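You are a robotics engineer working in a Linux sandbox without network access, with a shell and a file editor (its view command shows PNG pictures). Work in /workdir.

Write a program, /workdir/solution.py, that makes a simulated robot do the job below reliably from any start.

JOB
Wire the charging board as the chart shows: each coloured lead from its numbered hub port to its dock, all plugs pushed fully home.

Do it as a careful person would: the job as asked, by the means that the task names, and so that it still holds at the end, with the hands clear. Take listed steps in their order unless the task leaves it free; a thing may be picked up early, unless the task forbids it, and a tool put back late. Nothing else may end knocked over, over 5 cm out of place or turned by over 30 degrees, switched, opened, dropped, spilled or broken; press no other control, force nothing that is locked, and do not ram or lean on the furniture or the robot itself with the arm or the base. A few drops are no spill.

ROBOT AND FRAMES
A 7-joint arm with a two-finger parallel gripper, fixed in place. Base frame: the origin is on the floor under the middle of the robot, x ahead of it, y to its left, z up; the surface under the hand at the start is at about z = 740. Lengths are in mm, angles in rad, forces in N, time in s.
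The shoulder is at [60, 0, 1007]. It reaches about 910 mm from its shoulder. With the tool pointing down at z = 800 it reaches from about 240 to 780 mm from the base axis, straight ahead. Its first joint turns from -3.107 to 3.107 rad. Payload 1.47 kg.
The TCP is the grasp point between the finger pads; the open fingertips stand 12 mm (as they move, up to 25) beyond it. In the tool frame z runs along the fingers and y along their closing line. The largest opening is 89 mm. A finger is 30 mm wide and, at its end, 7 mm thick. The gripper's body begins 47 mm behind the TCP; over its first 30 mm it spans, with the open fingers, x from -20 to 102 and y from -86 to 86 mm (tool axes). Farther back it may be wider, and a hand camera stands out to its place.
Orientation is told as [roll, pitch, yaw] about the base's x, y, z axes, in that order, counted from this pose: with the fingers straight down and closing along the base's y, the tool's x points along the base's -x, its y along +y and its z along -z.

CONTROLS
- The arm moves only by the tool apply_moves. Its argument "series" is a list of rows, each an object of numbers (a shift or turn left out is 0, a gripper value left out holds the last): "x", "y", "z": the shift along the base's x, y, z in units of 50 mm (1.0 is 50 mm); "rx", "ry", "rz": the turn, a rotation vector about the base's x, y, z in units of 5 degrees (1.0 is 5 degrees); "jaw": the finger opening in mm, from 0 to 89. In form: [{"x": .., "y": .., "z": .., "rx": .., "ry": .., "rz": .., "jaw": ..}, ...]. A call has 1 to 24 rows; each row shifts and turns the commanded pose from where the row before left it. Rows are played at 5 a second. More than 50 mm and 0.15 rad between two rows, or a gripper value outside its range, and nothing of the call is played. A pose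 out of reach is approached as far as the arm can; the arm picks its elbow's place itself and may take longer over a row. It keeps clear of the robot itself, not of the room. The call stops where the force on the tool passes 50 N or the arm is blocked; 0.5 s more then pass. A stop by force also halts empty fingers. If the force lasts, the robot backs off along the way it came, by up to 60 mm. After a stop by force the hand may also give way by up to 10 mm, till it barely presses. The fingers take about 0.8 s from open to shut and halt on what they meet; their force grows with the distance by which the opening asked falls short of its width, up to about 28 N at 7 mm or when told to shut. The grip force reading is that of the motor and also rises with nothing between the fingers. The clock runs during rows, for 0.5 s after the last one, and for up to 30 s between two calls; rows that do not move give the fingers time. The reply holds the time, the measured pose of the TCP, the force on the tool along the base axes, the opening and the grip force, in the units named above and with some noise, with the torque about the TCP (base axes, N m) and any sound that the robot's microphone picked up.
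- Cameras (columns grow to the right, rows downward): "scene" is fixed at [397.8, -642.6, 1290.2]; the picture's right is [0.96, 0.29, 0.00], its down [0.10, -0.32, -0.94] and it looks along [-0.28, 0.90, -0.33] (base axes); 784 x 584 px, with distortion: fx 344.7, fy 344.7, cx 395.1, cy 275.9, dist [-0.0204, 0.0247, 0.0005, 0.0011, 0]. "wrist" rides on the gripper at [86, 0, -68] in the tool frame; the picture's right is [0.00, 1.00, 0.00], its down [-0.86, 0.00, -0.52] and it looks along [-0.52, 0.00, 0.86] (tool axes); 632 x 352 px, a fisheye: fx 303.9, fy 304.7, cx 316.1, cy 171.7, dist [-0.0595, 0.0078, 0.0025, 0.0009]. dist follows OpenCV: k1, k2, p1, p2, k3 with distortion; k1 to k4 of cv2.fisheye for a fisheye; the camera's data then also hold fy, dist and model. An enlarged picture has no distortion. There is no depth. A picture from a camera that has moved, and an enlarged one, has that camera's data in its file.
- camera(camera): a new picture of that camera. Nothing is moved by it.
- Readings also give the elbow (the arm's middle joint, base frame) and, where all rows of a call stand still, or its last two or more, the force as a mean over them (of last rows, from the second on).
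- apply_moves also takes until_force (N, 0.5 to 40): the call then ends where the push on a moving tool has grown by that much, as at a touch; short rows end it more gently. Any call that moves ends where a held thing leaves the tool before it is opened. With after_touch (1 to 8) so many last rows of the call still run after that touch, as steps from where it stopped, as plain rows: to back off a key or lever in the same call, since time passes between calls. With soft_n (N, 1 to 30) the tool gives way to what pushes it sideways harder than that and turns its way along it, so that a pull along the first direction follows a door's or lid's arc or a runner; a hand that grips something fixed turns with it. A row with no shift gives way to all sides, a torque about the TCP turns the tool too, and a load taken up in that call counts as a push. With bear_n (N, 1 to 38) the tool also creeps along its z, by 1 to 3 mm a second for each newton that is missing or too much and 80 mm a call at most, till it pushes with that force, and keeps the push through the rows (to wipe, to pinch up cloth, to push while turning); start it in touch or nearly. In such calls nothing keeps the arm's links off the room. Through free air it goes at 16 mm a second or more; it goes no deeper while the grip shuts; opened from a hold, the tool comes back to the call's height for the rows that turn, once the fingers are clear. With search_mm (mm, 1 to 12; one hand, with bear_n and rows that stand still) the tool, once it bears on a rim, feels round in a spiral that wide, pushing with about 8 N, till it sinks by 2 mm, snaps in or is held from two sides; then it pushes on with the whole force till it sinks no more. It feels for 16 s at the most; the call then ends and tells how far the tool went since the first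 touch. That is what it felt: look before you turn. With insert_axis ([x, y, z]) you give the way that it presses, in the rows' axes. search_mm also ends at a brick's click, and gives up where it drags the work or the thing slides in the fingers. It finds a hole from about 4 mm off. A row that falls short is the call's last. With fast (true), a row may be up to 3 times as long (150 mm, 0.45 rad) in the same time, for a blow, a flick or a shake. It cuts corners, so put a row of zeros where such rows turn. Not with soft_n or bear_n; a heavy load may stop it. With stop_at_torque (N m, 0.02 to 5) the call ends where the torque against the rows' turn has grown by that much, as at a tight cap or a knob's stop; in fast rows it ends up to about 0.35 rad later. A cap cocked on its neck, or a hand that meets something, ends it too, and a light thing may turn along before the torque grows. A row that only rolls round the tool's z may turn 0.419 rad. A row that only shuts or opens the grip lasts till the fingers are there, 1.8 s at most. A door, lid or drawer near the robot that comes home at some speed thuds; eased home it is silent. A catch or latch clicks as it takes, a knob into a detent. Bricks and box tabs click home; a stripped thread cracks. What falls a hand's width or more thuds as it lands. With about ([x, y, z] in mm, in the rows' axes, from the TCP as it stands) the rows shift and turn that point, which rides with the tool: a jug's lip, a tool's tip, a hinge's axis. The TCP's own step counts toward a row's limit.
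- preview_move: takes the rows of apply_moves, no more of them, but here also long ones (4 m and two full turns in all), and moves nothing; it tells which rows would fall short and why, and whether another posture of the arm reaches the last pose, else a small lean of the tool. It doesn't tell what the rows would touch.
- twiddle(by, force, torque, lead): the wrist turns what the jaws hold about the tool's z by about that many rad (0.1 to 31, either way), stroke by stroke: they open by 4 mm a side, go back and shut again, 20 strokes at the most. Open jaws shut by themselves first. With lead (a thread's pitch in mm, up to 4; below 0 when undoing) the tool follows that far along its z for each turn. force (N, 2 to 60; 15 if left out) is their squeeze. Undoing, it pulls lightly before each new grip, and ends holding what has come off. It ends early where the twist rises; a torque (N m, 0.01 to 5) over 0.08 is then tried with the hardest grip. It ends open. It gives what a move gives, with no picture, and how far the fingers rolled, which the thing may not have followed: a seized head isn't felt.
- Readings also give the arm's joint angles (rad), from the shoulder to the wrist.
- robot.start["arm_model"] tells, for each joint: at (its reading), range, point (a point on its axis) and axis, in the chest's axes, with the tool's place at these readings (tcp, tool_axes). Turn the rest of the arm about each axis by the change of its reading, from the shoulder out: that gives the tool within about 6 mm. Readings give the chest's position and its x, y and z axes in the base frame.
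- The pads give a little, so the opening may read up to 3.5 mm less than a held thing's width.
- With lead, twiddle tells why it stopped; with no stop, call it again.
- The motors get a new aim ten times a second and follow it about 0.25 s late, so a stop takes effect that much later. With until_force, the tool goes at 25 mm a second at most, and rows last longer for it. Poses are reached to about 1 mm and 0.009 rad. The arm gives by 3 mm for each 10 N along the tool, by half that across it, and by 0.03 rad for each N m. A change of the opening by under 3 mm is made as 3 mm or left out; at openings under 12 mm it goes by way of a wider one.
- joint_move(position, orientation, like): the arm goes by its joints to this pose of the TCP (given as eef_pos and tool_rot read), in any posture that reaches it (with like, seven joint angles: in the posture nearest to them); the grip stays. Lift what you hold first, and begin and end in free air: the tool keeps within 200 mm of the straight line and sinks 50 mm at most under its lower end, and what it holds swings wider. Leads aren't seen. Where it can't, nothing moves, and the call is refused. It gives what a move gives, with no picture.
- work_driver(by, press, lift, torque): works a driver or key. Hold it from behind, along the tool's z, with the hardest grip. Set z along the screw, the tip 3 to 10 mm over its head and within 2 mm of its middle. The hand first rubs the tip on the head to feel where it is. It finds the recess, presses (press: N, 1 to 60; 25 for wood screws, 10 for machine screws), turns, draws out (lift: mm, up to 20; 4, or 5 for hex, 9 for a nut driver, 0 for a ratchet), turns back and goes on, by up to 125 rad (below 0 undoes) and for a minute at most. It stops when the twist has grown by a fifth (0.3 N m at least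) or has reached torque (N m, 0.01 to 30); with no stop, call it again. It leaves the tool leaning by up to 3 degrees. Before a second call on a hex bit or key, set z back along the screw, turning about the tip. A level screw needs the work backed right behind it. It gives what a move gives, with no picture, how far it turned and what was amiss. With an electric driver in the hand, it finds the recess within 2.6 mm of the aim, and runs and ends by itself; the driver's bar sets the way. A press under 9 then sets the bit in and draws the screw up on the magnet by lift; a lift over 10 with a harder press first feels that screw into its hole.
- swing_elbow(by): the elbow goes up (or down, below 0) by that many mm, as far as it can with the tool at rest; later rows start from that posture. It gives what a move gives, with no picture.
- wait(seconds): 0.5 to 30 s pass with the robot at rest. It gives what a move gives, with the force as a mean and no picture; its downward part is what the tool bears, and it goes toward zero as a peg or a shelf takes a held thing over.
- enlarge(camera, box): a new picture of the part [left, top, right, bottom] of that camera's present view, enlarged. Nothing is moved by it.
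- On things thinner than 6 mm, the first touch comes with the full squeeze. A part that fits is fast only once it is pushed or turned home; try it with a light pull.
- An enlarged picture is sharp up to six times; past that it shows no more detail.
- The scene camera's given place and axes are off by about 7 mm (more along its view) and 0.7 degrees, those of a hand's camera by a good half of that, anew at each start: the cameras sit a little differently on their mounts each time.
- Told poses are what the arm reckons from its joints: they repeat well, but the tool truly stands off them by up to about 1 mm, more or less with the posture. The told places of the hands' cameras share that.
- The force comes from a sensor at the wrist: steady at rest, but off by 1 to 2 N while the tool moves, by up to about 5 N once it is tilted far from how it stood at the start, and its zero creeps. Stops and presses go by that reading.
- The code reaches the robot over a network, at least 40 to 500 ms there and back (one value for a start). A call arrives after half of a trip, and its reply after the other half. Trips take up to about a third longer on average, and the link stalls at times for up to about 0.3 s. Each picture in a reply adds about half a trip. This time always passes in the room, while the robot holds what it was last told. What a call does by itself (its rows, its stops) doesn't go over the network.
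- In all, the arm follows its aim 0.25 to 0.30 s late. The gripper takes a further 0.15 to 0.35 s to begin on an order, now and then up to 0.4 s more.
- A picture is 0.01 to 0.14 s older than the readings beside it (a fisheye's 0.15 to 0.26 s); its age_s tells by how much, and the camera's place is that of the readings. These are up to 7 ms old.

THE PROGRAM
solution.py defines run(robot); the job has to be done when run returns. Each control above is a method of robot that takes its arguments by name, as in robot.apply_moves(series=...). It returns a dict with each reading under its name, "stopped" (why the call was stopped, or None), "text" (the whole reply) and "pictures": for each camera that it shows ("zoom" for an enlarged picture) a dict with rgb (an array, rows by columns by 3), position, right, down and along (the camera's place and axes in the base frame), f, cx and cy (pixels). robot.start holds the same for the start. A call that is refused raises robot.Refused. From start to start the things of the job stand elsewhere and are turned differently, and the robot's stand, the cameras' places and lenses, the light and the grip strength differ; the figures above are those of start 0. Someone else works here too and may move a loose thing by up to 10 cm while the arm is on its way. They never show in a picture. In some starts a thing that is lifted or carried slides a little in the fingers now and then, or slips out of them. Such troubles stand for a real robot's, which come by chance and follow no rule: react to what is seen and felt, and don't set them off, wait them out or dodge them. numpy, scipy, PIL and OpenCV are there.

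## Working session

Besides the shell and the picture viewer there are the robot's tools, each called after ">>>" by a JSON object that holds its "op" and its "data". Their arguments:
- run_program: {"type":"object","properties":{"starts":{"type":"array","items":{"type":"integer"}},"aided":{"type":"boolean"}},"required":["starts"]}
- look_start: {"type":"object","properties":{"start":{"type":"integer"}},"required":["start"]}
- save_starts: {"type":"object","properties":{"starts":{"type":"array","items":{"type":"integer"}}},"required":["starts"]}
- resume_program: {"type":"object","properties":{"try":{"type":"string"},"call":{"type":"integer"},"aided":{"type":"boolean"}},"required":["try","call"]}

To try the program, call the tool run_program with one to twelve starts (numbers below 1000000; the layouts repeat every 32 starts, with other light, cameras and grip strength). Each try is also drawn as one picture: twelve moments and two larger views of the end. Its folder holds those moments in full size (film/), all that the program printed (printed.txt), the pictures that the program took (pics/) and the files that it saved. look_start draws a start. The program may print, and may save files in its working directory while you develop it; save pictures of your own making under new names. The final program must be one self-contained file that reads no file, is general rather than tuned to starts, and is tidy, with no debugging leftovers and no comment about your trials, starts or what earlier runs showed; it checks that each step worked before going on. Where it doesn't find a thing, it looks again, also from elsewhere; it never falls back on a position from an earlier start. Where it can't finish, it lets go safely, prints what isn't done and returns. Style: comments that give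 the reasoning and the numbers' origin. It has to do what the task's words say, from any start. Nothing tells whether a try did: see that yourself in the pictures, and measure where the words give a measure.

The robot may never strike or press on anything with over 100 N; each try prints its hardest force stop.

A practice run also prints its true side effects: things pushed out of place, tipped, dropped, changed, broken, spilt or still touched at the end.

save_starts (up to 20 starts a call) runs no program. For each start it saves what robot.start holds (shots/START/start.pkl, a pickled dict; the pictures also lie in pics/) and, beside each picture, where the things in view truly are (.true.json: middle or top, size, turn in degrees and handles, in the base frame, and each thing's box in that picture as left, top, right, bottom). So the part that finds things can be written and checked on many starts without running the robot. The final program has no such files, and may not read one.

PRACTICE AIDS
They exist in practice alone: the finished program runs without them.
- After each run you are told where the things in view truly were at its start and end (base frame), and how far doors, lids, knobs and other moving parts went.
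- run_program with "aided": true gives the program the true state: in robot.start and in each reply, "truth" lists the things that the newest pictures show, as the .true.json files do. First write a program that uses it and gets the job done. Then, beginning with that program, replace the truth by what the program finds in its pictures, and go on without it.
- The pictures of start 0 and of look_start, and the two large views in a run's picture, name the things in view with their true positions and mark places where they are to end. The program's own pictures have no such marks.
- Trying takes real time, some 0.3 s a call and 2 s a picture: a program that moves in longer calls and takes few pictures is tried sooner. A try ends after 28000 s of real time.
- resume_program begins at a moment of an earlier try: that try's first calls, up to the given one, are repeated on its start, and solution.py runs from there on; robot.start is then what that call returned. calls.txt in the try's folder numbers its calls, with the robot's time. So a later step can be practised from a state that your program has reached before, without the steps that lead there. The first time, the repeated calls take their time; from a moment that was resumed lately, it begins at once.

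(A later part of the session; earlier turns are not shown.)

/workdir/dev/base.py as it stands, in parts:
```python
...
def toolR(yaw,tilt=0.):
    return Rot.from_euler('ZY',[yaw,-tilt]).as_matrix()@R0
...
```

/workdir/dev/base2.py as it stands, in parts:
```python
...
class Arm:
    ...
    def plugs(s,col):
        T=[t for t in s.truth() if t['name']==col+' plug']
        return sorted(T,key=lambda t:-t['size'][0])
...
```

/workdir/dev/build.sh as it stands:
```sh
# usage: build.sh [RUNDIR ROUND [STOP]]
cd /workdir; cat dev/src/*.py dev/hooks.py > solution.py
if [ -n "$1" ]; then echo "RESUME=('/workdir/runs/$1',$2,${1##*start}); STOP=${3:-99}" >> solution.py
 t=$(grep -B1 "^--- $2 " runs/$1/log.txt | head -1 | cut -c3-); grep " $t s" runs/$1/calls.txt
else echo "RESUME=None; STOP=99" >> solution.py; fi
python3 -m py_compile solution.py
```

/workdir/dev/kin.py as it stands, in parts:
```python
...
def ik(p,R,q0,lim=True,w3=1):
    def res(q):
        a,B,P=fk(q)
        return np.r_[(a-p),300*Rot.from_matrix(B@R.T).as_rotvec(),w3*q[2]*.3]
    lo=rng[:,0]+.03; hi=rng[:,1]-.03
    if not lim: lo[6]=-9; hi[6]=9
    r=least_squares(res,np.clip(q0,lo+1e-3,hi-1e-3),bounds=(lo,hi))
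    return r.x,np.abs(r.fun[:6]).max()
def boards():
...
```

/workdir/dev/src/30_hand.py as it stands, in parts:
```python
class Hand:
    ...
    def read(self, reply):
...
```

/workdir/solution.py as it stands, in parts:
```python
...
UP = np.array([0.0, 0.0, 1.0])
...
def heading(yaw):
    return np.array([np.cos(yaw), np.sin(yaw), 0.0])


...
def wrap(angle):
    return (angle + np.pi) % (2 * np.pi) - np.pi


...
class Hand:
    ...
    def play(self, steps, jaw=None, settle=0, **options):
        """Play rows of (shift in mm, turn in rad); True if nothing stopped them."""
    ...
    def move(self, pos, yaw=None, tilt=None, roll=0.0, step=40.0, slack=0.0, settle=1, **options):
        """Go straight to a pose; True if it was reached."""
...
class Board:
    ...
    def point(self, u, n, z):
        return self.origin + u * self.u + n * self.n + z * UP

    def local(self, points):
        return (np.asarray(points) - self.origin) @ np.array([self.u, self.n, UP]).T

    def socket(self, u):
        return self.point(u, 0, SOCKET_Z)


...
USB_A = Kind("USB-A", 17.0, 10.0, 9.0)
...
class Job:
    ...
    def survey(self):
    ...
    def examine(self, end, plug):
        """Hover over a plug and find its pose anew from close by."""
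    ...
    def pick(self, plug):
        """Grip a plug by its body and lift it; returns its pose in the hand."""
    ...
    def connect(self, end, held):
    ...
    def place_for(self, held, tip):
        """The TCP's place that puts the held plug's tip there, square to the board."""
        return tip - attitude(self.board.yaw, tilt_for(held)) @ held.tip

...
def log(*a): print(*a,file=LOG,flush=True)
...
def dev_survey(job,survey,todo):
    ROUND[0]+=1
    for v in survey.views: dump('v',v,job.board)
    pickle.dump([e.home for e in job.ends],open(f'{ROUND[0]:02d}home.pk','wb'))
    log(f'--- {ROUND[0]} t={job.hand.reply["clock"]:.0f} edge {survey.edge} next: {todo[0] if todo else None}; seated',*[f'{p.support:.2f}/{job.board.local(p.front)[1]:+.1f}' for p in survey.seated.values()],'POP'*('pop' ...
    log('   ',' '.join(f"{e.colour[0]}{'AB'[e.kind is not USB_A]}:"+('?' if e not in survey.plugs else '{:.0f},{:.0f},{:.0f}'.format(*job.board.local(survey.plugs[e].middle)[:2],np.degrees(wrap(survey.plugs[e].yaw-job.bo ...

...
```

```bash
cd /workdir; python3 dev/sv.py 6 3; cut -c1-230 runs/017_start3/log.txt | grep -v '^@'
```

```text
mount [ 8.4 -0.5 -4.7] [0.6 0.  0.1] [400.8 490.8   0. ] 42.214075751883634
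--- 1 t=61 edge -278.0 next: red plug for port 4; seated 
    bA:150,-222,102(0.95) bB:138,-163,102(0.96) oA:13,-185,-95(0.96) oB:19,-126,-95(0.98) gA:-190,-208,-98(0.90) gB:-181,-149,-99(0.95) rA:166,-65,121(0.97) rB:133,-60,132(0.98)
pull [364.1 -23.8 740. ] 4 32 [ 430. -210.  740.]
  touch -0.3 [ 0.   0.  -0.3]
  grip 3.1 27.2
--- 2 t=120 edge -278.0 next: red plug for port 4; seated 
    bA:149,-222,102(0.96) bB:139,-162,96(0.97) oA:14,-185,-95(0.95) oB:19,-125,-95(0.97) gA:-190,-208,-99(0.90) gB:-181,-149,-99(0.96) rA:251,-125,73(0.97) rB:227,-95,80(0.98)
pull [ 387.1 -176.2  740. ] 75 14 [ 430. -105.  740.]
  touch 0.3 [0.5 0.1 0.3]
  grip 3.1 28.1
--- 3 t=171 edge -278.0 next: red plug for port 4; seated 
    bA:150,-221,102(0.95) bB:140,-162,95(0.98) oA:13,-185,-95(0.96) oB:19,-125,-95(0.96) gA:-190,-208,-97(0.93) gB:-181,-149,-99(0.95) rA:251,-119,104(0.97) rB:253,-91,115(0.98)
pull [ 299.6 -109.3  740. ] 89 14 [ 430. -225.  740.]
  touch 0.0 [-0.4  1.   0. ]
  grip 3.7 27.3
--- 4 t=224 edge -278.0 next: red plug for port 4; seated 
    bA:150,-222,102(0.96) bB:139,-162,96(0.96) oA:13,-185,-95(0.97) oB:18,-125,-95(0.97) gA:-190,-208,-98(0.88) gB:-181,-149,-99(0.97) rA:379,-250,154(0.95) rB:299,-103,102(0.99)
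connect red plug for port 4
  hover USB-A 0.96 [ 380.4 -250.4  744.7] [ 0.5 -1.5  0.2] [ 0.1 -0.2]
  touch 0.0 [-0.8  0.2  0.1]
  grip 17.3 27.9
  turn -154
  sight 1.00 [ 31.8   1.3 -25.6] [0.6 1.3 0.3] -0.0 [-0.5  0.   0.2] 17.3 [ 1.5  0.5 -0.7  2.   0.5  0.7  3. ]
  face [0.5 0.8 6.8] -3.2
  push [-0.2 -1.   0.1] -1.0/-0 -1.0/0 0.7/0 1.4/3 2.4/7 2.6/8 3.7/10 4.6/12 4.7/15 8.5/11* 9.0/17* end [ 0.   9.1 -0.1] [-0.7 -0.7 -0.7]
--- 5 t=329 edge -278.0 next: red plug for lash curler; seated 0.85/+1.1 
    bA:121,-226,110(0.67) bB:134,-163,111(0.97) oA:13,-185,-95(0.96) oB:19,-125,-95(0.97) gA:-190,-208,-98(0.91) gB:-180,-149,-99(0.97) rB:330,-76,-32(0.98)
connect red plug for lash curler
  hover USB-C 0.96 [331.  -74.9 744.6] [ 1.   0.2 -0.7] [ 0.1 -0. ]
  touch 0.3 [-0.3  0.1  0.4]
  grip 12.9 28.7
  turn -328
  sight 1.00 [ 27.1   1.3 -26. ] [0.1 1.3 0.2] -0.5 [-0.8 -0.   0. ] 12.9 [ 0.2  0.5  0.5  2.  -0.4  0.6 -3. ]
  face [0.1 0.1 6.9] -3.1
  push [ 0.  -1.5  0.1] -1.5/-0 -0.9/2 -0.3/3 0.4/6 0.9/8 1.8/12 1.9/15 3.4/17 3.4/18 6.4/18* end [ 0.2  6.4 -0.3] [-0.4  2.8  0.3]
--- 6 t=424 edge -278.0 next: orange plug for port 2; seated 0.86/+1.0 0.87/+0.7 
    bA:121,-226,109(0.94) bB:134,-162,111(0.96) oA:13,-185,-95(0.96) oB:19,-126,-95(0.96) gA:-190,-208,-98(0.92) gB:-180,-149,-98(0.95)
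connect orange plug for port 2
  hover USB-A 0.96 [  14.5 -184.6  745.1] [ 1.4 -0.6 -0.4] [ 0.2 -0.2]
  touch 0.0 [ 0.6  0.2 -0. ]
  grip 16.7 28.4
  turn 95
  sight 1.00 [ 29.6   1.4 -25.4] [0.1 1.4 0.2] -0.7 [-0.4  0.  -0.2] 17.3 [ 0.3  0.6  0.8  1.9 -0.6  0.8 -2.4]
  face [ 0.2 -0.2  7.9] -3.2
  push [ 0.6 -1.   0.1] -1.0/-0 -0.3/-0 0.2/1 0.8/3 1.9/5 2.5/9 3.5/10 3.9/12 5.3/14 5.3/18 9.0/15* end [-0.1  9.2  0.5] [-0.7 -0.9 -0.8]
--- 7 t=515 edge -278.0 next: orange plug for toothbrush; seated 0.94/+1.2 0.87/+0.6 0.89/+0.6 
    bA:121,-226,109(0.97) bB:134,-162,111(0.97) oB:20,-124,-106(0.98) gA:-190,-208,-99(0.91) gB:-162,-143,-93(0.82)
connect orange plug for toothbrush
  hover barrel 0.95 [  21.4 -123.2  746. ] [ 1.6 -0.3 -0.5] [ 0.8 -0.6]
  touch 0.3 [-0.5  0.5  0.4]
  grip 11.6 27.6
  turn 106
  sight 1.00 [ 31.2   1.1 -25.6] [-0.5  1.1 -0.7] -2.8 [-0.6  0.   0. ] 11.6 [ 1.6  0.9 -0.3  1.2  0.2  1.  -2.5]
  face [-0.2  0.4  7.3] -2.9
  push [-0.2 -1.1 -0.5] -1.1/-0 0.1/0 0.4/1 1.0/5 0.6/7 0.7/11 1.4/14 4.1/13 4.0/14 5.0/19 7.5/15* end [0.1 7.8 0.3] [-0.7 -2.6  1.1]
--- 8 t=616 edge -278.0 next: green plug for port 3; seated 0.96/+1.3 0.98/-0.8 0.86/+1.2 0.89/-0.0 
    bA:121,-226,109(0.93) bB:135,-162,111(0.97) gA:-190,-208,-98(0.90) gB:-201,-206,96(0.52)
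connect green plug for port 3
  hover USB-A 0.96 [-187.8 -207.4  744.1] [ 2.2 -1.1  0.6] [-0.  -0.8]
  touch 0.1 [0.7 0.  0.1]
  grip 16.7 27.5
  turn 99
  sight 1.00 [ 30.    1.4 -26.5] [ 0.4  1.4 -0. ] -0.1 [-0.5  0.   0. ] 17.3 [ 1.2  0.4 -0.3  2.   0.1  0.6 -3. ]
  face [0.7 1.1 7.7] -2.9
  push [ 0.6 -1.3 -0.3] -1.3/-0 0.2/0 0.6/2 1.4/5 1.8/6 2.7/9 3.6/12 4.5/14 7.7/10* 8.8/13* 8.9/17* end [-0.2  9.2 -0.1] [ 0.4  2.2 -0.4]
--- 9 t=712 edge -278.0 next: green plug for flosser; seated 0.95/+1.6 0.98/-1.1 0.96/+1.0 0.85/+1.0 0.89/+0.9 
    bA:121,-226,109(0.95) bB:135,-162,111(0.97) gB:?
pull [-153.6 -188.9  740. ] 43 14 [  -5. -225.  740.]
  touch 0.3 [ 0.2 -0.5  0.3]
  grip 3.7 27.8
--- 10 t=762 edge -278.0 next: green plug for flosser; seated 0.94/+1.1 0.98/-0.5 0.98/+1.1 0.86/+0.7 0.86/+0.5 
    bA:121,-226,110(0.95) bB:134,-162,111(0.98) gB:-158,-130,29(0.97)
connect green plug for flosser
  hover barrel 0.96 [-158.7 -129.3  745.2] [ 0.2  0.5 -0.7] [ 0.3 -3.7]
  touch 0.4 [-0.8  0.7  0.5]
  grip 11.6 27.9
  turn -29
  sight 0.95 [ 30.6   1.2 -25.2] [-0.2  1.2  0.6] 0.3 [-0.6  0.   0.1] 11.6 [ 1.1  0.6 -0.8  1.9  0.7  0.8  2.4]
  face [0.3 1.2 7.1] -2.8
  push [-0.  -1.3 -0.2] -1.3/-0 -1.3/0 0.4/1 1.3/3 1.9/6 1.8/10 1.9/13 4.2/13 4.6/16 5.1/18 5.6/21 9.7/17* end [0.4 9.5 0.9] [ 0.9 -0.6 -0.2]
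--- 11 t=872 edge -278.0 next: blue plug for port 1; seated 0.96/+1.0 0.99/-0.4 0.98/+1.3 0.94/-0.3 0.85/+0.8 0.88/+0.4 
    bA:121,-226,109(0.95) bB:135,-162,111(0.95)
connect blue plug for port 1
  hover USB-A 0.96 [ 122.  -226.6  744.5] [ 0.4 -1.1 -0.3] [ 0.2 -0.6]
  touch 0.1 [-0.2 -0.5  0.1]
  grip 16.7 28.1
  turn 251
  sight 1.00 [ 30.7   1.4 -26.4] [0.4 1.4 0. ] 0.2 [-0.5  0.   0. ] 17.3 [ 0.4  0.7  0.8  1.9 -0.7  0.8 -2.3]
  face [0.6 1.3 7.2] -3.2
  push [ 0.4 -1.4 -0.5] -1.4/-0 -0.0/-0 0.5/2 1.3/3 2.0/5 3.2/7 4.0/11 6.0/9 7.1/9 8.5/12* 8.5/17* end [-0.1  8.6  0.4] [-1.1 -0.5 -0.2]
--- 12 t=967 edge -278.0 next: blue plug for face brush; seated 0.96/+1.1 0.92/+1.5 0.97/-0.6 0.97/+1.3 0.95/-0.2 0.85/+1.1 0.86/+0.6 
    bB:109,-138,-163(0.70)
pull [ 95.3 -74.1 740. ] 174 14 [ 235. -105.  740.]
  touch 0.1 [-0.2 -0.2  0.1]
  grip 3.7 27.7
  stop [206.6 -98.8 789.3] [-1.2  1.1 -0.3] 3.1 stopped in row 7: the force on the tool changed by as much as was aske
  stop [ 228.1 -102.9  790.3] [-1.1  1.5 -0.3] 3.1 stopped in row 3: the force on the tool changed by as much as was aske
TROUBLE the move with the lead ended early: stopped in row 3: the force on the tool changed by as much as was asked; the commanded pose now lies on the row's line, as far along as the tool got
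--- 13 t=1018 edge -278.0 next: blue plug for face brush; seated 0.97/+0.3 0.94/+1.2 0.97/-0.8 0.98/+1.3 0.92/-0.1 0.86/+1.1 0.47/-0.9 
    bB:130,-192,132(0.86)
TROUBLE the blue lead has no free place to take hold of
--- 14 t=1032 edge -278.0 next: blue plug for face brush; seated 0.96/+0.8 0.91/+1.6 0.97/-0.6 0.98/+1.5 0.93/-0.4 0.87/+0.8 0.56/-1.0 
    bB:130,-192,131(0.87)
TROUBLE the blue lead has no free place to take hold of
--- 15 t=1046 edge -278.0 next: blue plug for face brush; seated 0.96/+0.9 0.92/+1.8 0.97/-0.7 0.97/+1.3 0.92/-0.1 0.87/+1.4 0.48/-1.3 
    bB:130,-192,133(0.87)
TROUBLE the blue lead has no free place to take hold of
--- 16 t=1059 edge -278.0 next: blue plug for face brush; seated 0.96/+0.9 0.90/+1.5 0.98/-0.6 0.98/+1.3 0.92/-0.0 0.85/+0.9 0.52/-0.7 
    bB:130,-192,132(0.87)
TROUBLE the blue lead has no free place to take hold of
--- 17 t=1073 edge -278.0 next: blue plug for face brush; seated 0.95/+0.8 0.93/+1.6 0.99/-0.9 0.97/+0.9 0.94/+0.1 0.87/+1.2 0.43/-0.8 
    bB:130,-192,131(0.87)
TROUBLE the blue lead has no free place to take hold of
--- 18 t=1087 edge -278.0 next: blue plug for face brush; seated 0.94/+0.9 0.92/+1.5 0.97/-0.5 0.98/+1.0 0.91/-0.2 0.88/+1.0 0.51/-0.9 
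    bB:130,-192,132(0.86)
TROUBLE the blue lead has no free place to take hold of
--- 19 t=1100 edge -278.0 next: blue plug for face brush; seated 0.97/+0.5 0.94/+1.5 0.98/-0.6 0.98/+1.6 0.90/+0.0 0.84/+1.6 0.46/-0.9 
    bB:130,-192,133(0.89)
TROUBLE the blue lead has no free place to take hold of
--- 20 t=1114 edge -278.0 next: blue plug for face brush; seated 0.95/+0.9 0.96/+1.2 0.99/-0.3 0.97/+1.4 0.92/+0.1 0.86/+1.1 0.50/-0.8 
    bB:130,-192,132(0.88)
TROUBLE the blue lead has no free place to take hold of
--- 21 t=1128 edge -278.0 next: blue plug for face brush; seated 0.94/+1.0 0.95/+1.0 0.98/-0.7 0.98/+0.9 0.93/-0.2 0.86/+1.1 0.50/-1.0 
    bB:130,-192,132(0.87)
pull [ 116.2 -155.   740. ] 41 14 [ -35. -135.  740.]
  touch 3.6 [ 0.5 -0.2  3.6]
TROUBLE the fingers met something 4 mm above the table
--- 22 t=1162 edge -278.0 next: red plug for lash curler; seated 0.94/+0.8 0.96/+1.0 0.97/-0.6 0.97/+1.1 0.92/-0.3 0.85/+0.8 0.46/-1.7 
    bB:134,-191,132(0.90) rB:?
draw out red plug for lash curler [173.8  -1.7 780.5]
  turn -360
  sight 1.00 [ 26.9   1.4 -24.6] [-0.7  1.4 -1.2] -4.2 [-0.8 -0.  -0.6] 12.9 [-0.4  1.3  1.5  1.9 -1.4  1.4 -2.4]
  face [ 0.1 -0.1  7.2] -3.5
  push [ 0.  -1.6  0.4] -1.6/-0 -0.7/2 0.0/3 0.9/6 1.4/10 2.3/13 2.9/17 3.0/22 6.5/17* end [-0.   6.7 -0.2] [-0.5 -0.5 -0.4]
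--- 23 t=1242 edge -278.0 next: blue plug for face brush; seated 0.95/+0.8 0.93/+1.5 0.99/-0.8 0.98/+1.3 0.92/-0.1 0.85/+1.0 0.84/+0.7 
    bB:134,-191,132(0.89)
pull [ 209.2 -160.8  740. ] -23 22 [ -35. -225.  740.]
  touch 0.3 [0.4 0.4 0.3]
  grip 3.1 27.9
--- 24 t=1298 edge -278.0 next: blue plug for face brush; seated 0.96/+1.0 0.91/+1.7 0.98/-0.6 0.98/+1.2 0.93/-0.5 0.86/+1.2 0.87/+0.3 
    bB:27,-129,4(0.93)
pull [  60.  -231.3  740. ] 75 14 [-125. -210.  740.]
  touch 0.4 [0.2 0.2 0.4]
  grip 3.1 27.3
--- 25 t=1346 edge -278.0 next: blue plug for face brush; seated 0.96/+1.2 0.95/+1.2 0.98/-0.8 0.97/+1.4 0.92/-0.3 0.82/+0.8 0.86/+0.6 
    bB:-114,-163,-22(0.99)
connect blue plug for face brush
  hover USB-C 0.96 [-113.2 -161.9  745.3] [1.  0.4 0.6] [ 2.8 -0.1]
  touch 0.0 [-0.1  0.5  0. ]
  grip 13.3 27.7
  turn 21
  sight 1.00 [ 26.9   1.2 -24.1] [-0.4  1.2  0.2] -0.2 [-1.  0.  0.] 12.9 [ 1.7  0.8 -0.6  1.6  0.5  0.9 -2.9]
  face [-0.5 -0.1  7.7] -3.3
  push [-0.5 -2.  -0.2] -2.0/-0 -1.4/0 -0.5/2 0.6/5 1.1/9 1.2/12 2.2/15 3.5/14 6.5/12* 6.5/18* end [ 0.4  6.5 -0.6] [-1.5  2.   0.1]
--- 26 t=1435 edge -279.0 next: None; seated 0.95/+0.9 0.98/-0.1 0.92/+1.2 0.99/-0.7 0.98/+0.7 0.93/-0.4 0.86/+0.9 0.85/+0.3 
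    
```

View /workdir/dev/v.jpg

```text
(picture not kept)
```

```bash
cd /workdir; STEP=2 C=4 python3 dev/sv.py 1 7 13 20; for s in 1 7 13 20; do echo == $s; grep -B4 -E 'TROUBLE' runs/017_start$s/log.txt | grep -E 'TROUBLE|SHORT|hover|sight|pull|stop|---'| cut -c1-200; done
```

```text
== 1
--- 6 t=450 edge -278.0 next: orange plug for port 2; seated 0.87/+1.8 0.87/+0.3 
pull [-379.8  -25.1  740. ] -5 32 [-425. -225.  740.]
  SHORT [-18.7 -18.5  18.7] -0.0 [1.03, 1.07, 1.18, 1.05, -0.95, 1.52, -1.81] [1.32, 1.33, 1.02, 0.39, -0.98, 1.58, -2.12] 1049.1 None
TROUBLE the arm does not get over the lead
--- 7 t=480 edge -278.0 next: orange plug for port 2; seated 0.88/+1.3 0.90/+0.2 
pull [-381.6  -36.8  740. ] 3 14 [-425. -225.  740.]
  SHORT [-11.9 -11.6  11.8] -0.0 [1.88, 0.83, -0.54, 1.09, 0.4, 1.31, -2.52] [1.6, 1.25, -0.44, 0.44, 0.42, 1.48, -2.5] 1053.2 None
TROUBLE the arm does not get over the lead
  SHORT [52.6 21.7 -2. ] None [1.71, 1.15, -0.49, 0.86, 0.48, 1.22, 3.04] [2.11, 2.02, -2.4, 1.25, 2.37, 2.09, 3.01] 915.0 None
  stop [-406.6 -171.   788.3] [ 0.2 -0.1  0. ] 3.1 out of reach
  SHORT [50.8 20.9 -2.1] None [2.11, 2.02, -2.4, 1.25, 2.37, 2.09, 3.01] [2.12, 2.02, -2.4, 1.25, 2.37, 2.09, 3.01] 914.0 None
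  stop [-407.2 -173.1  788.2] [ 0.1 -0.   0. ] 3.1 out of reach
TROUBLE the move with the lead ended early: out of reach
--- 9 t=570 edge -278.0 next: orange plug for port 2; seated 0.81/+0.5 0.87/+0.1 
pull [-327.3 -159.   740. ] -61 14 [-140. -210.  740.]
  SHORT [-0.1  0.1 28.2] -0.0 [2.07, 1.9, -2.48, 1.44, 2.19, 2.34, -1.75] [2.11, 2.01, -2.44, 1.52, 2.25, 2.3, -1.74] 918.0 None
TROUBLE the arm does not get over the lead
== 7
  sight 0.91 [ 31.6  -0.7 -21. ] [ 1.1 -0.7  5.1] 11.1 [ 0.2  0.  -0.2] 17.3 [ 1.8  0.7 -1.1  2.1  0.9  0.8  2.6]
TROUBLE the red plug for port 4 has slid in the fingers
--- 17 t=1042 edge -277.0 next: green plug for flosser; seated 0.94/+2.4 0.98/+1.0 0.92/+2.3 0.98/+0.7 0.97/+2.4 0.79/+3.0 0.89/+0.8 
  hover barrel 0.52 [-181.6 -142.7  745.7] [ 3.1 -0.4  0.2] [ 0.9 -3.5]
TROUBLE the green plug for flosser is not where it was seen
--- 19 t=1103 edge -277.0 next: green plug for flosser; seated 0.96/+1.9 0.99/+0.8 0.91/+2.3 0.98/+0.7 0.98/+1.0 0.79/+2.7 0.87/+1.2 
pull [-218.9  -98.9  740. ] -52 30 [-275. -105.  740.]
TROUBLE the fingers met something 3 mm above the table
== 13
--- 2 t=104 edge -276.0 next: red plug for port 4; seated 
pull [ 288.  -199.3  740. ] 42 14 [ 130. -135.  740.]
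TROUBLE the fingers met something 3 mm above the table
== 20
--- 7 t=394 edge -277.0 next: blue plug for port 1; seated 0.95/+1.5 0.97/+0.2 
pull [ 382.7 -126.4  740. ] 124 14 [ 430. -210.  740.]
TROUBLE the fingers met something 3 mm above the table
--- 10 t=508 edge -277.0 next: blue plug for port 1; seated 0.92/+2.2 0.97/+0.6 
  hover USB-A 0.41 [  83.4 -169.5  749.4] [-7.2  2.8 -7.2] [-3.1 94.5]
TROUBLE the blue plug for port 1 is not where it was seen
```

View /workdir/dev/v.jpg

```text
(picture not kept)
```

```bash
cd /workdir; cat dev/base.py | head -30; cat > dev/t_reach.py <<'E'
exec(open('dev/kin.py').read().split("if __name__")[0])
np.set_printoptions(precision=2,suppress=True,linewidth=200)
print(pts.round(), M['tcp'], rng)
B=boards(); R=[np.hypot(c[0]-60,c[1]) for c,_,_,_ in B.values()]; off=[(c-[60,0,0])@u for c,u,n,y in B.values()]; dep=[(c-[60,0,0])@n for c,u,n,y in B.values()]
print('depth',np.round(dep)); print('lateral',np.round(off))
for dyaw,t in((np.pi,0),(1.57,0),(0.3,.4),(0.3,.8),(1.57,.5),(np.pi,-.4),(np.pi,-.8)):
    out=[]
    for z in(765,835,1000,1150,1210,1250,1290):
        best=0;q=np.array([0,0,0,1.8,0,1.3,np.pi-dyaw])
        for r in range(340,860,20):
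            q,e=ik(np.array([60+r,0,z]),toolR(dyaw,t),q)
            if e<1.5: best=r
            elif best: break
        out.append(best)
    print(round(dyaw,2),t,out)
E
python3 dev/t_reach.py
```

```text
import numpy as np, cv2, pickle, time
from scipy.spatial.transform import Rotation as Rot
R0=np.diag([-1.,1,-1])
def rmat(rpy): return Rot.from_euler('xyz',rpy).as_matrix()@R0
def toolR(yaw,tilt=0.):
    return Rot.from_euler('ZY',[yaw,-tilt]).as_matrix()@R0
class Arm:
    def __init__(s,robot):
        s.r=robot; s.last=robot.start
        s.p=np.array(robot.start['eef_pos'],float); s.R=rmat(robot.start['tool_rot']); s.n=0
    def rows(s,p,R,step=45,ang=.13):
        d=np.array(p,float)-s.p; w=Rot.from_matrix(R@s.R.T).as_rotvec()
        n=int(max(1,np.ceil(np.linalg.norm(d)/step),np.ceil(np.linalg.norm(w)/ang)))
        d=d/n/50; w=np.degrees(w)/n/5
        return [dict(x=d[0],y=d[1],z=d[2],rx=w[0],ry=w[1],rz=w[2]) for _ in range(n)]
    def go(s,p,R=None,jaw=None,step=45,still=0,**k):
        R=s.R if R is None else R
        rows=s.rows(p,R,step)+[{} for _ in range(still)]
        rows=[{a:float(b) for a,b in r.items()} or {'x':0.} for r in rows]
        if jaw is not None: rows[0]['jaw']=jaw
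        t=time.time()
        for i in range(0,len(rows),24):
            s.last=s.r.apply_moves(series=rows[i:i+24],**k)
        print('go',np.round(p,1),'->',s.last['eef_pos'],s.last['tool_rot'],s.last['force'],s.last['stopped'],list(s.last.get('pictures',{})),round(time.time()-t,2))
        s.p=np.array(p,float); s.R=R
        return s.last
    def save(s,name,rep):
        pickle.dump(rep,open(f'{name}.pkl','wb'))
Z=np.array([0,0,1.])
def fish_proj(pic,P):
[[  60.    0. 1007.]
 [  60.    0. 1007.]
 [  21.  -75. 1288.]
 [  44.  -30. 1303.]
 [ 204.  277. 1359.]
 [ 204.  277. 1359.]
 [ 240.  344. 1262.]] [239.7, 344.5, 105.0] [[-3.05  3.05]
 [-2.02  2.06]
 [-3.05  3.05]
 [-0.05  3.16]
 [-3.05  3.05]
 [-1.66  3.11]
 [-3.05  3.05]]
depth [629. 624. 604. 643. 699. 592. 656. 617. 589. 645. 706. 593. 622. 664. 640. 621. 623. 682. 712. 653. 593. 642. 595. 592. 652. 621. 655. 676. 666.]
lateral [ -15. -127. -119. -136.   36. -140.   15.  -83. -114.  -59.   53. -116.  -15.  -93.   16.   22.   28.  -74.    5. -101. -134. -108.  -97.   33. -129.   46. -133. -115. -128.]
3.14 0 [720, 720, 680, 580, 540, 500, 440]
1.57 0 [720, 720, 680, 580, 540, 500, 440]
0.3 0.4 [800, 800, 780, 700, 660, 640, 600]
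0.3 0.8 [840, 840, 840, 800, 780, 760, 720]
1.57 0.5 [700, 700, 680, 600, 560, 520, 480]
3.14 -0.4 [800, 800, 780, 720, 680, 640, 600]
3.14 -0.8 [840, 840, 840, 820, 780, 760, 740]
```

```bash
cd /workdir; sh dev/build.sh 017_start13 1; cat >> solution.py <<'E'

def work(self):
    hand,b=self.hand,self.board; robot=hand.robot
    def tr(tag,colour):
        r=robot.camera(camera='scene'); cv2.imwrite(f'x{tag}.png',r['pictures']['scene']['rgb'][:,:,::-1])
        T=[t for t in r['truth'] if t['name']==colour+' plug']
        log(tag,f"t={r['clock']:.0f}",b.local(hand.pos),f'{np.degrees(wrap(hand.yaw-b.yaw)):.0f}',hand.force,[(np.round(t['size']).tolist(),b.local(t['centre']).round(1).tolist(),round(np.degrees(wrap(np.radians(t['yaw'])+np.pi/2-b.yaw)))) for t in T])
    S=self.survey()
    end=[e for e in self.ends if e.colour=='red' and e.kind is USB_A][0]
    held=self.pick(self.examine(end,S.plugs[end]))
    yaw=b.yaw+0.2
    def top(u,n,z=1265): hand.move(b.point(u,n,z),yaw,0.7,step=20,slack=.3,settle=3)
    u=b.local(hand.pos)[0]
    hand.move(b.point(u,-170,1000),yaw,0.4,step=20,slack=.3); tr('a0','red')
    top(u,-170); tr('a1','red'); hand.play([],settle=6); tr('a2','red')
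    for k,(d,su,sn) in enumerate([(180,380,-80),(0,380,-230),(90,400,-100),(135,420,-100),(180,380,-100)]):
        top(su,sn); tr(f'b{k}0','red')
        w=heading(yaw+np.radians(d))
        hand.move(b.point(su,sn,1225),step=12,slack=.3,settle=0)
        hand.move(b.point(su,sn,1085)+140*w,step=15,slack=.3,settle=2); tr(f'b{k}1','red')
    hand.move(self.place_for(held,b.socket(60)-70*b.n+25*UP),b.yaw,0.1,step=20,slack=.5); tr('c','red')
    self.connect(end,held); S=self.survey(); dev_survey(self,S,[])
    end=[e for e in self.ends if e.colour=='blue' and e.kind is not USB_A][0]
    held=self.pick(self.examine(end,S.plugs[end]))
    u=b.local(hand.pos)[0]
    hand.move(b.point(u,-200,1000),yaw,0.4,step=20,slack=.3); tr('d0','blue')
    top(u,-200); tr('d1','blue')
    top(-20,-100); tr('d2','blue')
    hand.move(b.point(-20,-100,1225),step=12,slack=.3,settle=0)
    hand.move(b.point(-20,-100,1085)-140*heading(yaw),step=15,slack=.3,settle=2); tr('d3','blue')
    hand.move(b.point(-170,-170,900),b.yaw,0.1,step=20,slack=.5); tr('d4','blue')
    self.connect(end,held); S=self.survey(); dev_survey(self,S,[]); tr('d5','blue')
Job.work=work
E
grep -n -m3 '^@' runs/017_start13/log.txt
```

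```text
19 37.5 s apply_moves
2:@ 37.5
8:@ 90.1
14:@ 123.0
```

>>> {"op": "resume_program", "data": {"try": "017_start13", "call": 19, "aided": true}}

```text
start 13: the program crashed; ended at 78 s after 21 calls; force stops 0; side effects: ch red lead a is still touched; picture: runs/018_start13/film.png
truly, at the start (base frame, mm): blue lead middle [512.0, 131.0, 743.0]; blue plug middle [379.0, 144.0, 745.0], turned 72.0 degrees; blue plug middle [399.0, 200.0, 745.0], turned 72.0 degrees; orange lead middle [312.0, 456.0, 743.0]; orange plug middle [373.0, 338.0, 745.0], turned -140.0 degrees; orange plug middle [419.0, 377.0, 746.0], turned -140.0 degrees; green lead middle [189.0, 372.0, 743.0]; green plug middle [283.0, 278.0, 745.0], turned -122.0 degrees; green plug middle [315.0, 328.0, 746.0], turned -122.0 degrees; red lead middle [594.0, 204.0, 743.0]; red plug middle [478.0, 252.0, 745.0], turned 65.0 degrees; red plug middle [504.0, 306.0, 745.0], turned 65.0 degrees; lash curler middle [614.0, 320.0, 864.0], turned -46.0 degrees; water flosser middle [705.0, 227.0, 907.0], turned -46.0 degrees
truly, at the end (base frame, mm): blue lead middle [512.0, 131.0, 743.0]; blue plug middle [379.0, 144.0, 745.0], turned 72.0 degrees; blue plug middle [399.0, 200.0, 745.0], turned 72.0 degrees; orange lead middle [312.0, 456.0, 743.0]; orange plug middle [373.0, 338.0, 745.0], turned -140.0 degrees; orange plug middle [419.0, 377.0, 746.0], turned -140.0 degrees; green lead middle [189.0, 372.0, 743.0]; green plug middle [283.0, 278.0, 745.0], turned -122.0 degrees; green plug middle [315.0, 328.0, 746.0], turned -122.0 degrees; red lead middle [400.0, 176.0, 827.0]; red plug middle [431.0, 199.0, 982.0], turned -34.0 degrees; red plug middle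 [505.0, 303.0, 746.0], turned -12.0 degrees; lash curler middle [614.0, 320.0, 864.0], turned -46.0 degrees; water flosser middle [705.0, 227.0, 907.0], turned -46.0 degrees; face brush middle [374.0, 561.0, 853.0], turned -46.0 degrees
Traceback (most recent call last):
  File "solution.py", line 1072, in run
    _run(robot)
    ~~~~^^^^^^^
  File "solution.py", line 1024, in run
    job.work()
    ~~~~~~~~^^
  File "solution.py", line 1070, in w
    _w(self)
    ~~^^^^^^
  File "solution.py", line 1092, in work
    hand.move(b.point(u,-170,1000),yaw,0.4,step=20,slack=.3); tr('a0','red')
                                                              ~~^^^^^^^^^^^^
  File "solution.py", line 1085, in tr
    log(tag,f"t={r['clock']:.0f}",b.local(hand.pos),f'{np.degrees(wrap(hand.yaw-b.yaw)):.0f}',hand.force,[(np.round(t['size']).tolist(),b.local(t['centre']).round(1).tolist(),round(np.degrees(wrap(np.radians(t['yaw'])+np.pi/2-b.yaw)))) for t in T])
                 ~^^^^^^^^^
KeyError: 'clock'
```

```bash
cd /workdir; cut -c1-260 runs/018_start13/log.txt; python3 - <<'E'
import cv2,glob,numpy as np
fs=sorted(glob.glob('runs/018_start13/x*.png')); ims=[]
for f in fs:
    im=cv2.imread(f)[60:400,200:600].copy(); cv2.putText(im,f.split('/x')[1][:-4],(5,20),0,.6,(0,255,255),2); ims.append(im)
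while len(ims)%5: ims.append(ims[0]*0)
cv2.imwrite('dev/v.jpg',np.vstack([np.hstack(ims[i:i+5]) for i in range(0,len(ims),5)]))
E
```

```text
mount [1.5 2.  2.7] [0.6 0.7 0.9] [451.  400.2   0. ] 44.28859123458481
@ 37.5
connect red plug for port 4
  hover USB-A 0.96 [124.  -84.6 744.8] [ 0.2 -2.7 -0.4] [0.3 0. ]
  touch 0.1 [0.1 0.1 0.1]
  grip 17.2 28.1
```

View /workdir/dev/v.jpg

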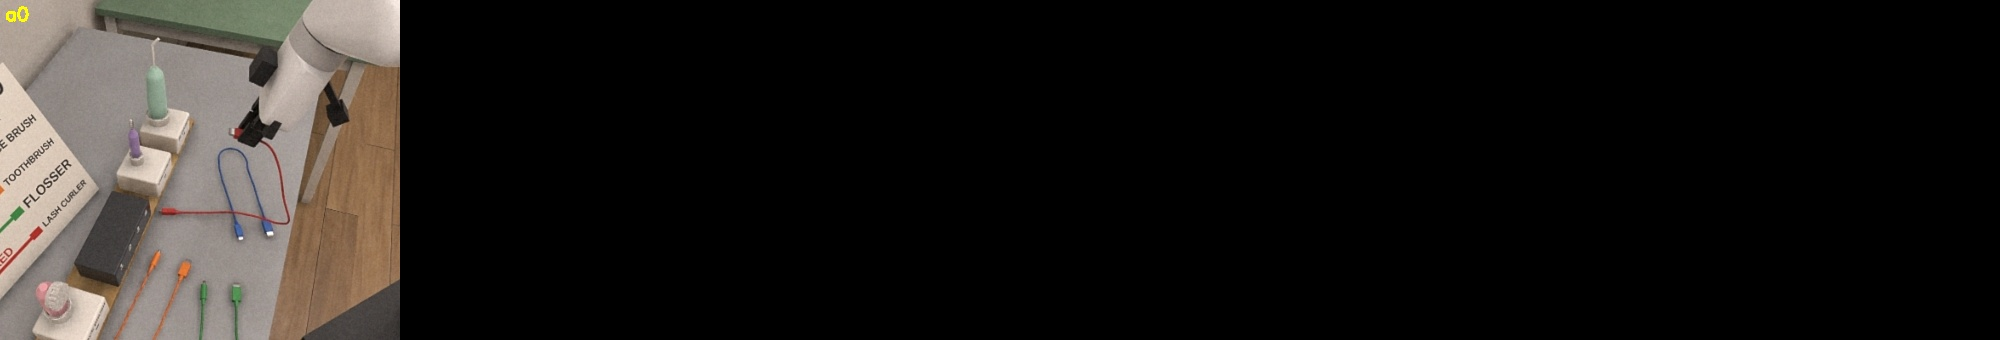

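```bash
cd /workdir; sed -i "s/t={r\['clock'\]:.0f}/t={hand.reply['clock']:.0f}/" solution.py; cp solution.py dev/exp_lift.py
```

```text
(no output)
```

>>> {"op": "resume_program", "data": {"try": "017_start13", "call": 19, "aided": true}}

```text
start 13: the program ran to its end; ended at 300 s after 151 calls; force stops 0; side effects: none; picture: runs/019_start13/film.png
truly, at the start (base frame, mm): blue lead middle [512.0, 131.0, 743.0]; blue plug middle [379.0, 144.0, 745.0], turned 72.0 degrees; blue plug middle [399.0, 200.0, 745.0], turned 72.0 degrees; orange lead middle [312.0, 456.0, 743.0]; orange plug middle [373.0, 338.0, 745.0], turned -140.0 degrees; orange plug middle [419.0, 377.0, 746.0], turned -140.0 degrees; green lead middle [189.0, 372.0, 743.0]; green plug middle [283.0, 278.0, 745.0], turned -122.0 degrees; green plug middle [315.0, 328.0, 746.0], turned -122.0 degrees; red lead middle [594.0, 204.0, 743.0]; red plug middle [478.0, 252.0, 745.0], turned 65.0 degrees; red plug middle [504.0, 306.0, 745.0], turned 65.0 degrees; lash curler middle [614.0, 320.0, 864.0], turned -46.0 degrees; water flosser middle [705.0, 227.0, 907.0], turned -46.0 degrees
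truly, at the end (base frame, mm): blue lead middle [246.0, 422.0, 749.0]; blue plug middle [347.0, 309.0, 745.0], turned -136.0 degrees; blue plug middle [322.0, 511.0, 779.0], turned -46.0 degrees; orange lead middle [312.0, 456.0, 743.0]; orange plug middle [373.0, 338.0, 745.0], turned -140.0 degrees; orange plug middle [419.0, 377.0, 746.0], turned -140.0 degrees; green lead middle [188.0, 372.0, 743.0]; green plug middle [283.0, 278.0, 745.0], turned -122.0 degrees; green plug middle [314.0, 327.0, 746.0], turned -123.0 degrees; red lead middle [428.0, 177.0, 749.0]; red plug middle [484.0, 347.0, 779.0], turned -45.0 degrees; red plug middle [574.0, 51.0, 745.0], turned -105.0 degrees; water flosser middle [705.0, 227.0, 907.0], turned -46.0 degrees; lash curler middle [614.0, 320.0, 864.0], turned -46.0 degrees
rounds 2 left ['blue plug for port 1', 'orange plug for port 2', 'orange plug for toothbrush', 'green plug for port 3', 'green plug for flosser', 'red plug for lash curler']
```

```bash
cd /workdir; cut -c1-260 runs/019_start13/log.txt; cat > dev/xs.py <<'E'
import cv2,glob,numpy as np,sys
fs=sorted(glob.glob(sys.argv[1]+'/x*.png')); ims=[]; t,b,l,r=map(int,sys.argv[2:6])
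for f in fs:
    im=cv2.imread(f)[t:b,l:r].copy(); cv2.putText(im,f.split('/x')[1][:-4],(5,20),0,.6,(0,255,255),2); ims.append(im)
while len(ims)%5: ims.append(ims[0]*0)
cv2.imwrite('dev/v.jpg',np.vstack([np.hstack(ims[i:i+5]) for i in range(0,len(ims),5)]))
E
python3 dev/xs.py runs/019_start13 0 400 220 600
```

```text
mount [1.5 2.  2.7] [0.6 0.7 0.9] [451.  400.2   0. ] 44.28859123458481
@ 37.5
connect red plug for port 4
  hover USB-A 0.96 [124.  -84.7 744.9] [ 0.1 -2.8 -0.3] [ 0.4 -0.2]
  touch -0.1 [-0.1  0.6 -0.1]
  grip 17.2 27.2
a0 t=79 [ 133.  -170.7 1000.4] 12 [ 0.4  0.  -0.8] [([17.0, 10.0, 47.0], [129.4, -155.5, 982.0], 12), ([13.0, 10.0, 44.0], [106.6, -28.5, 746.0], 35)]
a1 t=83 [ 132.6 -170.4 1265.2] 12 [ 0.4 -0.1 -1.2] [([17.0, 10.0, 47.0], [128.6, -150.5, 1252.0], 12), ([13.0, 10.0, 44.0], [142.3, -231.0, 798.0], -175)]
a2 t=85 [ 132.6 -170.4 1265.2] 12 [ 0.6 -0.1 -1.3] [([17.0, 10.0, 47.0], [128.6, -150.5, 1252.0], 12), ([13.0, 10.0, 44.0], [140.0, -214.8, 797.0], -174)]
b00 t=89 [ 380.5  -79.2 1265.2] 11 [ 0.7 -0.3 -1.1] [([17.0, 10.0, 47.0], [377.1, -59.1, 1252.0], 12), ([13.0, 10.0, 44.0], [320.8, -139.7, 801.0], 179)]
b01 t=95 [ 407.9 -216.9 1085.1] 11 [ 0.5 -0.1 -1. ] [([17.0, 10.0, 47.0], [404.3, -197.3, 1072.0], 12), ([13.0, 10.0, 44.0], [359.2, -151.9, 748.0], -67)]
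b10 t=98 [ 380.2 -230.6 1264.9] 12 [ 0.4 -0.2 -1.1] [([17.0, 10.0, 47.0], [376.1, -210.4, 1252.0], 12), ([13.0, 10.0, 44.0], [405.2, -328.1, 804.0], -178)]
b11 t=104 [ 353.5  -92.7 1084.5] 12 [ 0.7 -0.2 -1.1] [([17.0, 10.0, 47.0], [349.7, -72.8, 1071.0], 12), ([13.0, 10.0, 44.0], [382.8, -293.8, 668.0], -159)]
b20 t=107 [ 399.7 -100.  1265.7] 11 [ 0.5 -0.2 -0.9] [([17.0, 10.0, 47.0], [395.7, -80.0, 1252.0], 12), ([13.0, 10.0, 44.0], [408.7, -98.3, 797.0], -171)]
b21 t=112 [ 262.5 -127.4 1084.9] 12 [ 0.5 -0.2 -1.1] [([17.0, 10.0, 47.0], [258.9, -107.2, 1072.0], 12), ([13.0, 10.0, 44.0], [387.1, -123.3, 747.0], -156)]
b30 t=116 [ 420.2 -100.4 1266. ] 11 [ 0.5 -0.3 -1.1] [([17.0, 10.0, 47.0], [416.3, -80.5, 1253.0], 12), ([13.0, 10.0, 44.0], [433.4, -147.5, 798.0], -175)]
b31 t=122 [ 342.2 -215.7 1085.1] 11 [ 0.5 -0.2 -1.2] [([17.0, 10.0, 47.0], [337.8, -195.3, 1072.0], 12), ([13.0, 10.0, 44.0], [416.5, -159.0, 747.0], -128)]
b40 t=126 [ 379.3 -100.3 1265.2] 11 [ 0.6 -0.1 -1. ] [([17.0, 10.0, 47.0], [375.9, -80.3, 1252.0], 12), ([13.0, 10.0, 44.0], [361.7, -130.7, 793.0], -174)]
b41 t=131 [ 406.4 -237.1 1084.8] 11 [ 0.5 -0.3 -1.1] [([17.0, 10.0, 47.0], [402.4, -216.4, 1071.0], 12), ([13.0, 10.0, 44.0], [375.5, -155.3, 747.0], -78)]
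c t=137 [  60.5 -101.7  827.1] -0 [-0.2 -0.3 -0.3] [([17.0, 10.0, 47.0], [60.7, -92.7, 804.0], 0), ([13.0, 10.0, 44.0], [369.0, -149.0, 745.0], -50)]
  turn 0
  sight 1.00 [ 29.9   1.2 -23.9] [-0.3  1.2  1.8] 5.0 [-0.1  0.  -0.1] 16.8 [ 0.6  0.3  0.   2.1 -0.   0.6  3.1]
  face [0.5 0.1 7.5] -2.5
  push [-0.  -1.8  0.7] -1.8/-0 -0.6/0 0.9/1 1.4/2 2.3/4 2.9/5 3.7/7 5.8/8 7.3/9 8.9/10* 8.9/14* 8.9/18* end [-0.2  8.8  0.7] [ 0.  -0.7 -0.7]
@ 173.5
--- 1 t=190 edge -276.0 next: None; seated 0.75/+1.5 
    bA:130,-224,112(0.94) bB:105,-177,111(0.99) oA:-11,-98,-94(0.99) oB:-7,-39,-94(0.97) gA:-31,-205,-77(0.96) gB:-45,-146,-76(0.98) rB:335,-154,-59(0.99)
connect blue plug for face brush
  hover USB-C 0.96 [ 105.7 -178.8  744.6] [-0.5 -1.3 -0. ] [ 0.1 -0.5]
  touch 0.3 [ 0.3 -0.1  0.3]
  grip 12.8 27.6
d0 t=216 [ 116.3 -199.8 1000.8] 12 [ 0.4 -0.2 -0.8] [([17.0, 10.0, 47.0], [93.3, -208.3, 748.0], -169), ([13.0, 10.0, 44.0], [113.5, -184.7, 982.0], 12)]
d1 t=220 [ 114.7 -200.6 1265. ] 11 [ 0.5 -0.3 -1.1] [([17.0, 10.0, 47.0], [134.3, -267.9, 797.0], -165), ([13.0, 10.0, 44.0], [111.3, -181.2, 1251.0], 12)]
d2 t=223 [ -19.8  -99.7 1265.3] 11 [ 0.6 -0.4 -1.2] [([17.0, 10.0, 47.0], [29.9, -173.0, 797.0], -163), ([13.0, 10.0, 44.0], [-23.6, -80.3, 1251.0], 12)]
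d3 t=229 [   8.6 -237.3 1085.2] 11 [ 0.5 -0.5 -1. ] [([17.0, 10.0, 47.0], [12.3, -178.2, 753.0], 89), ([13.0, 10.0, 44.0], [4.3, -217.9, 1071.0], 12)]
d4 t=240 [-169.7 -169.9  900.6] 0 [ 0.2 -0.4  0.3] [([17.0, 10.0, 47.0], [17.0, -159.0, 746.0], -115), ([13.0, 10.0, 44.0], [-169.7, -161.3, 877.0], 0)]
  turn -0
  sight 1.00 [ 28.1   0.8 -25.2] [0.4 0.8 0.7] 2.8 [-0.1  0.   0.1] 13.2 [ 0.9  0.4  0.2  2.  -0.2  0.6 -2.7]
  face [1.  0.9 7. ] -2.8
  push [-0.6 -1.4 -0.5] -1.4/-0 -0.9/2 -0.1/3 0.5/6 1.3/9 1.4/13 3.0/12 5.9/10* 6.2/14* 6.3/17* end [ 0.   6.2 -0.4] [ 0.  -0.4 -0.3]
@ 280.8
--- 2 t=298 edge -276.0 next: None; seated 0.87/+1.0 0.77/+1.5 
    bA:-8,-137,-91(0.96) oA:-11,-98,-94(0.99) oB:-7,-39,-95(0.96) gA:-31,-205,-77(0.97) gB:-46,-148,-77(0.90) rB:335,-154,-60(0.99)
d5 t=298 [ 270.4 -180.  1079.9] 180 [ 0.5 -0.5 -0.2] [([17.0, 10.0, 47.0], [-7.3, -138.1, 745.0], -90), ([13.0, 10.0, 44.0], [-169.4, -14.9, 779.0], 0)]
```

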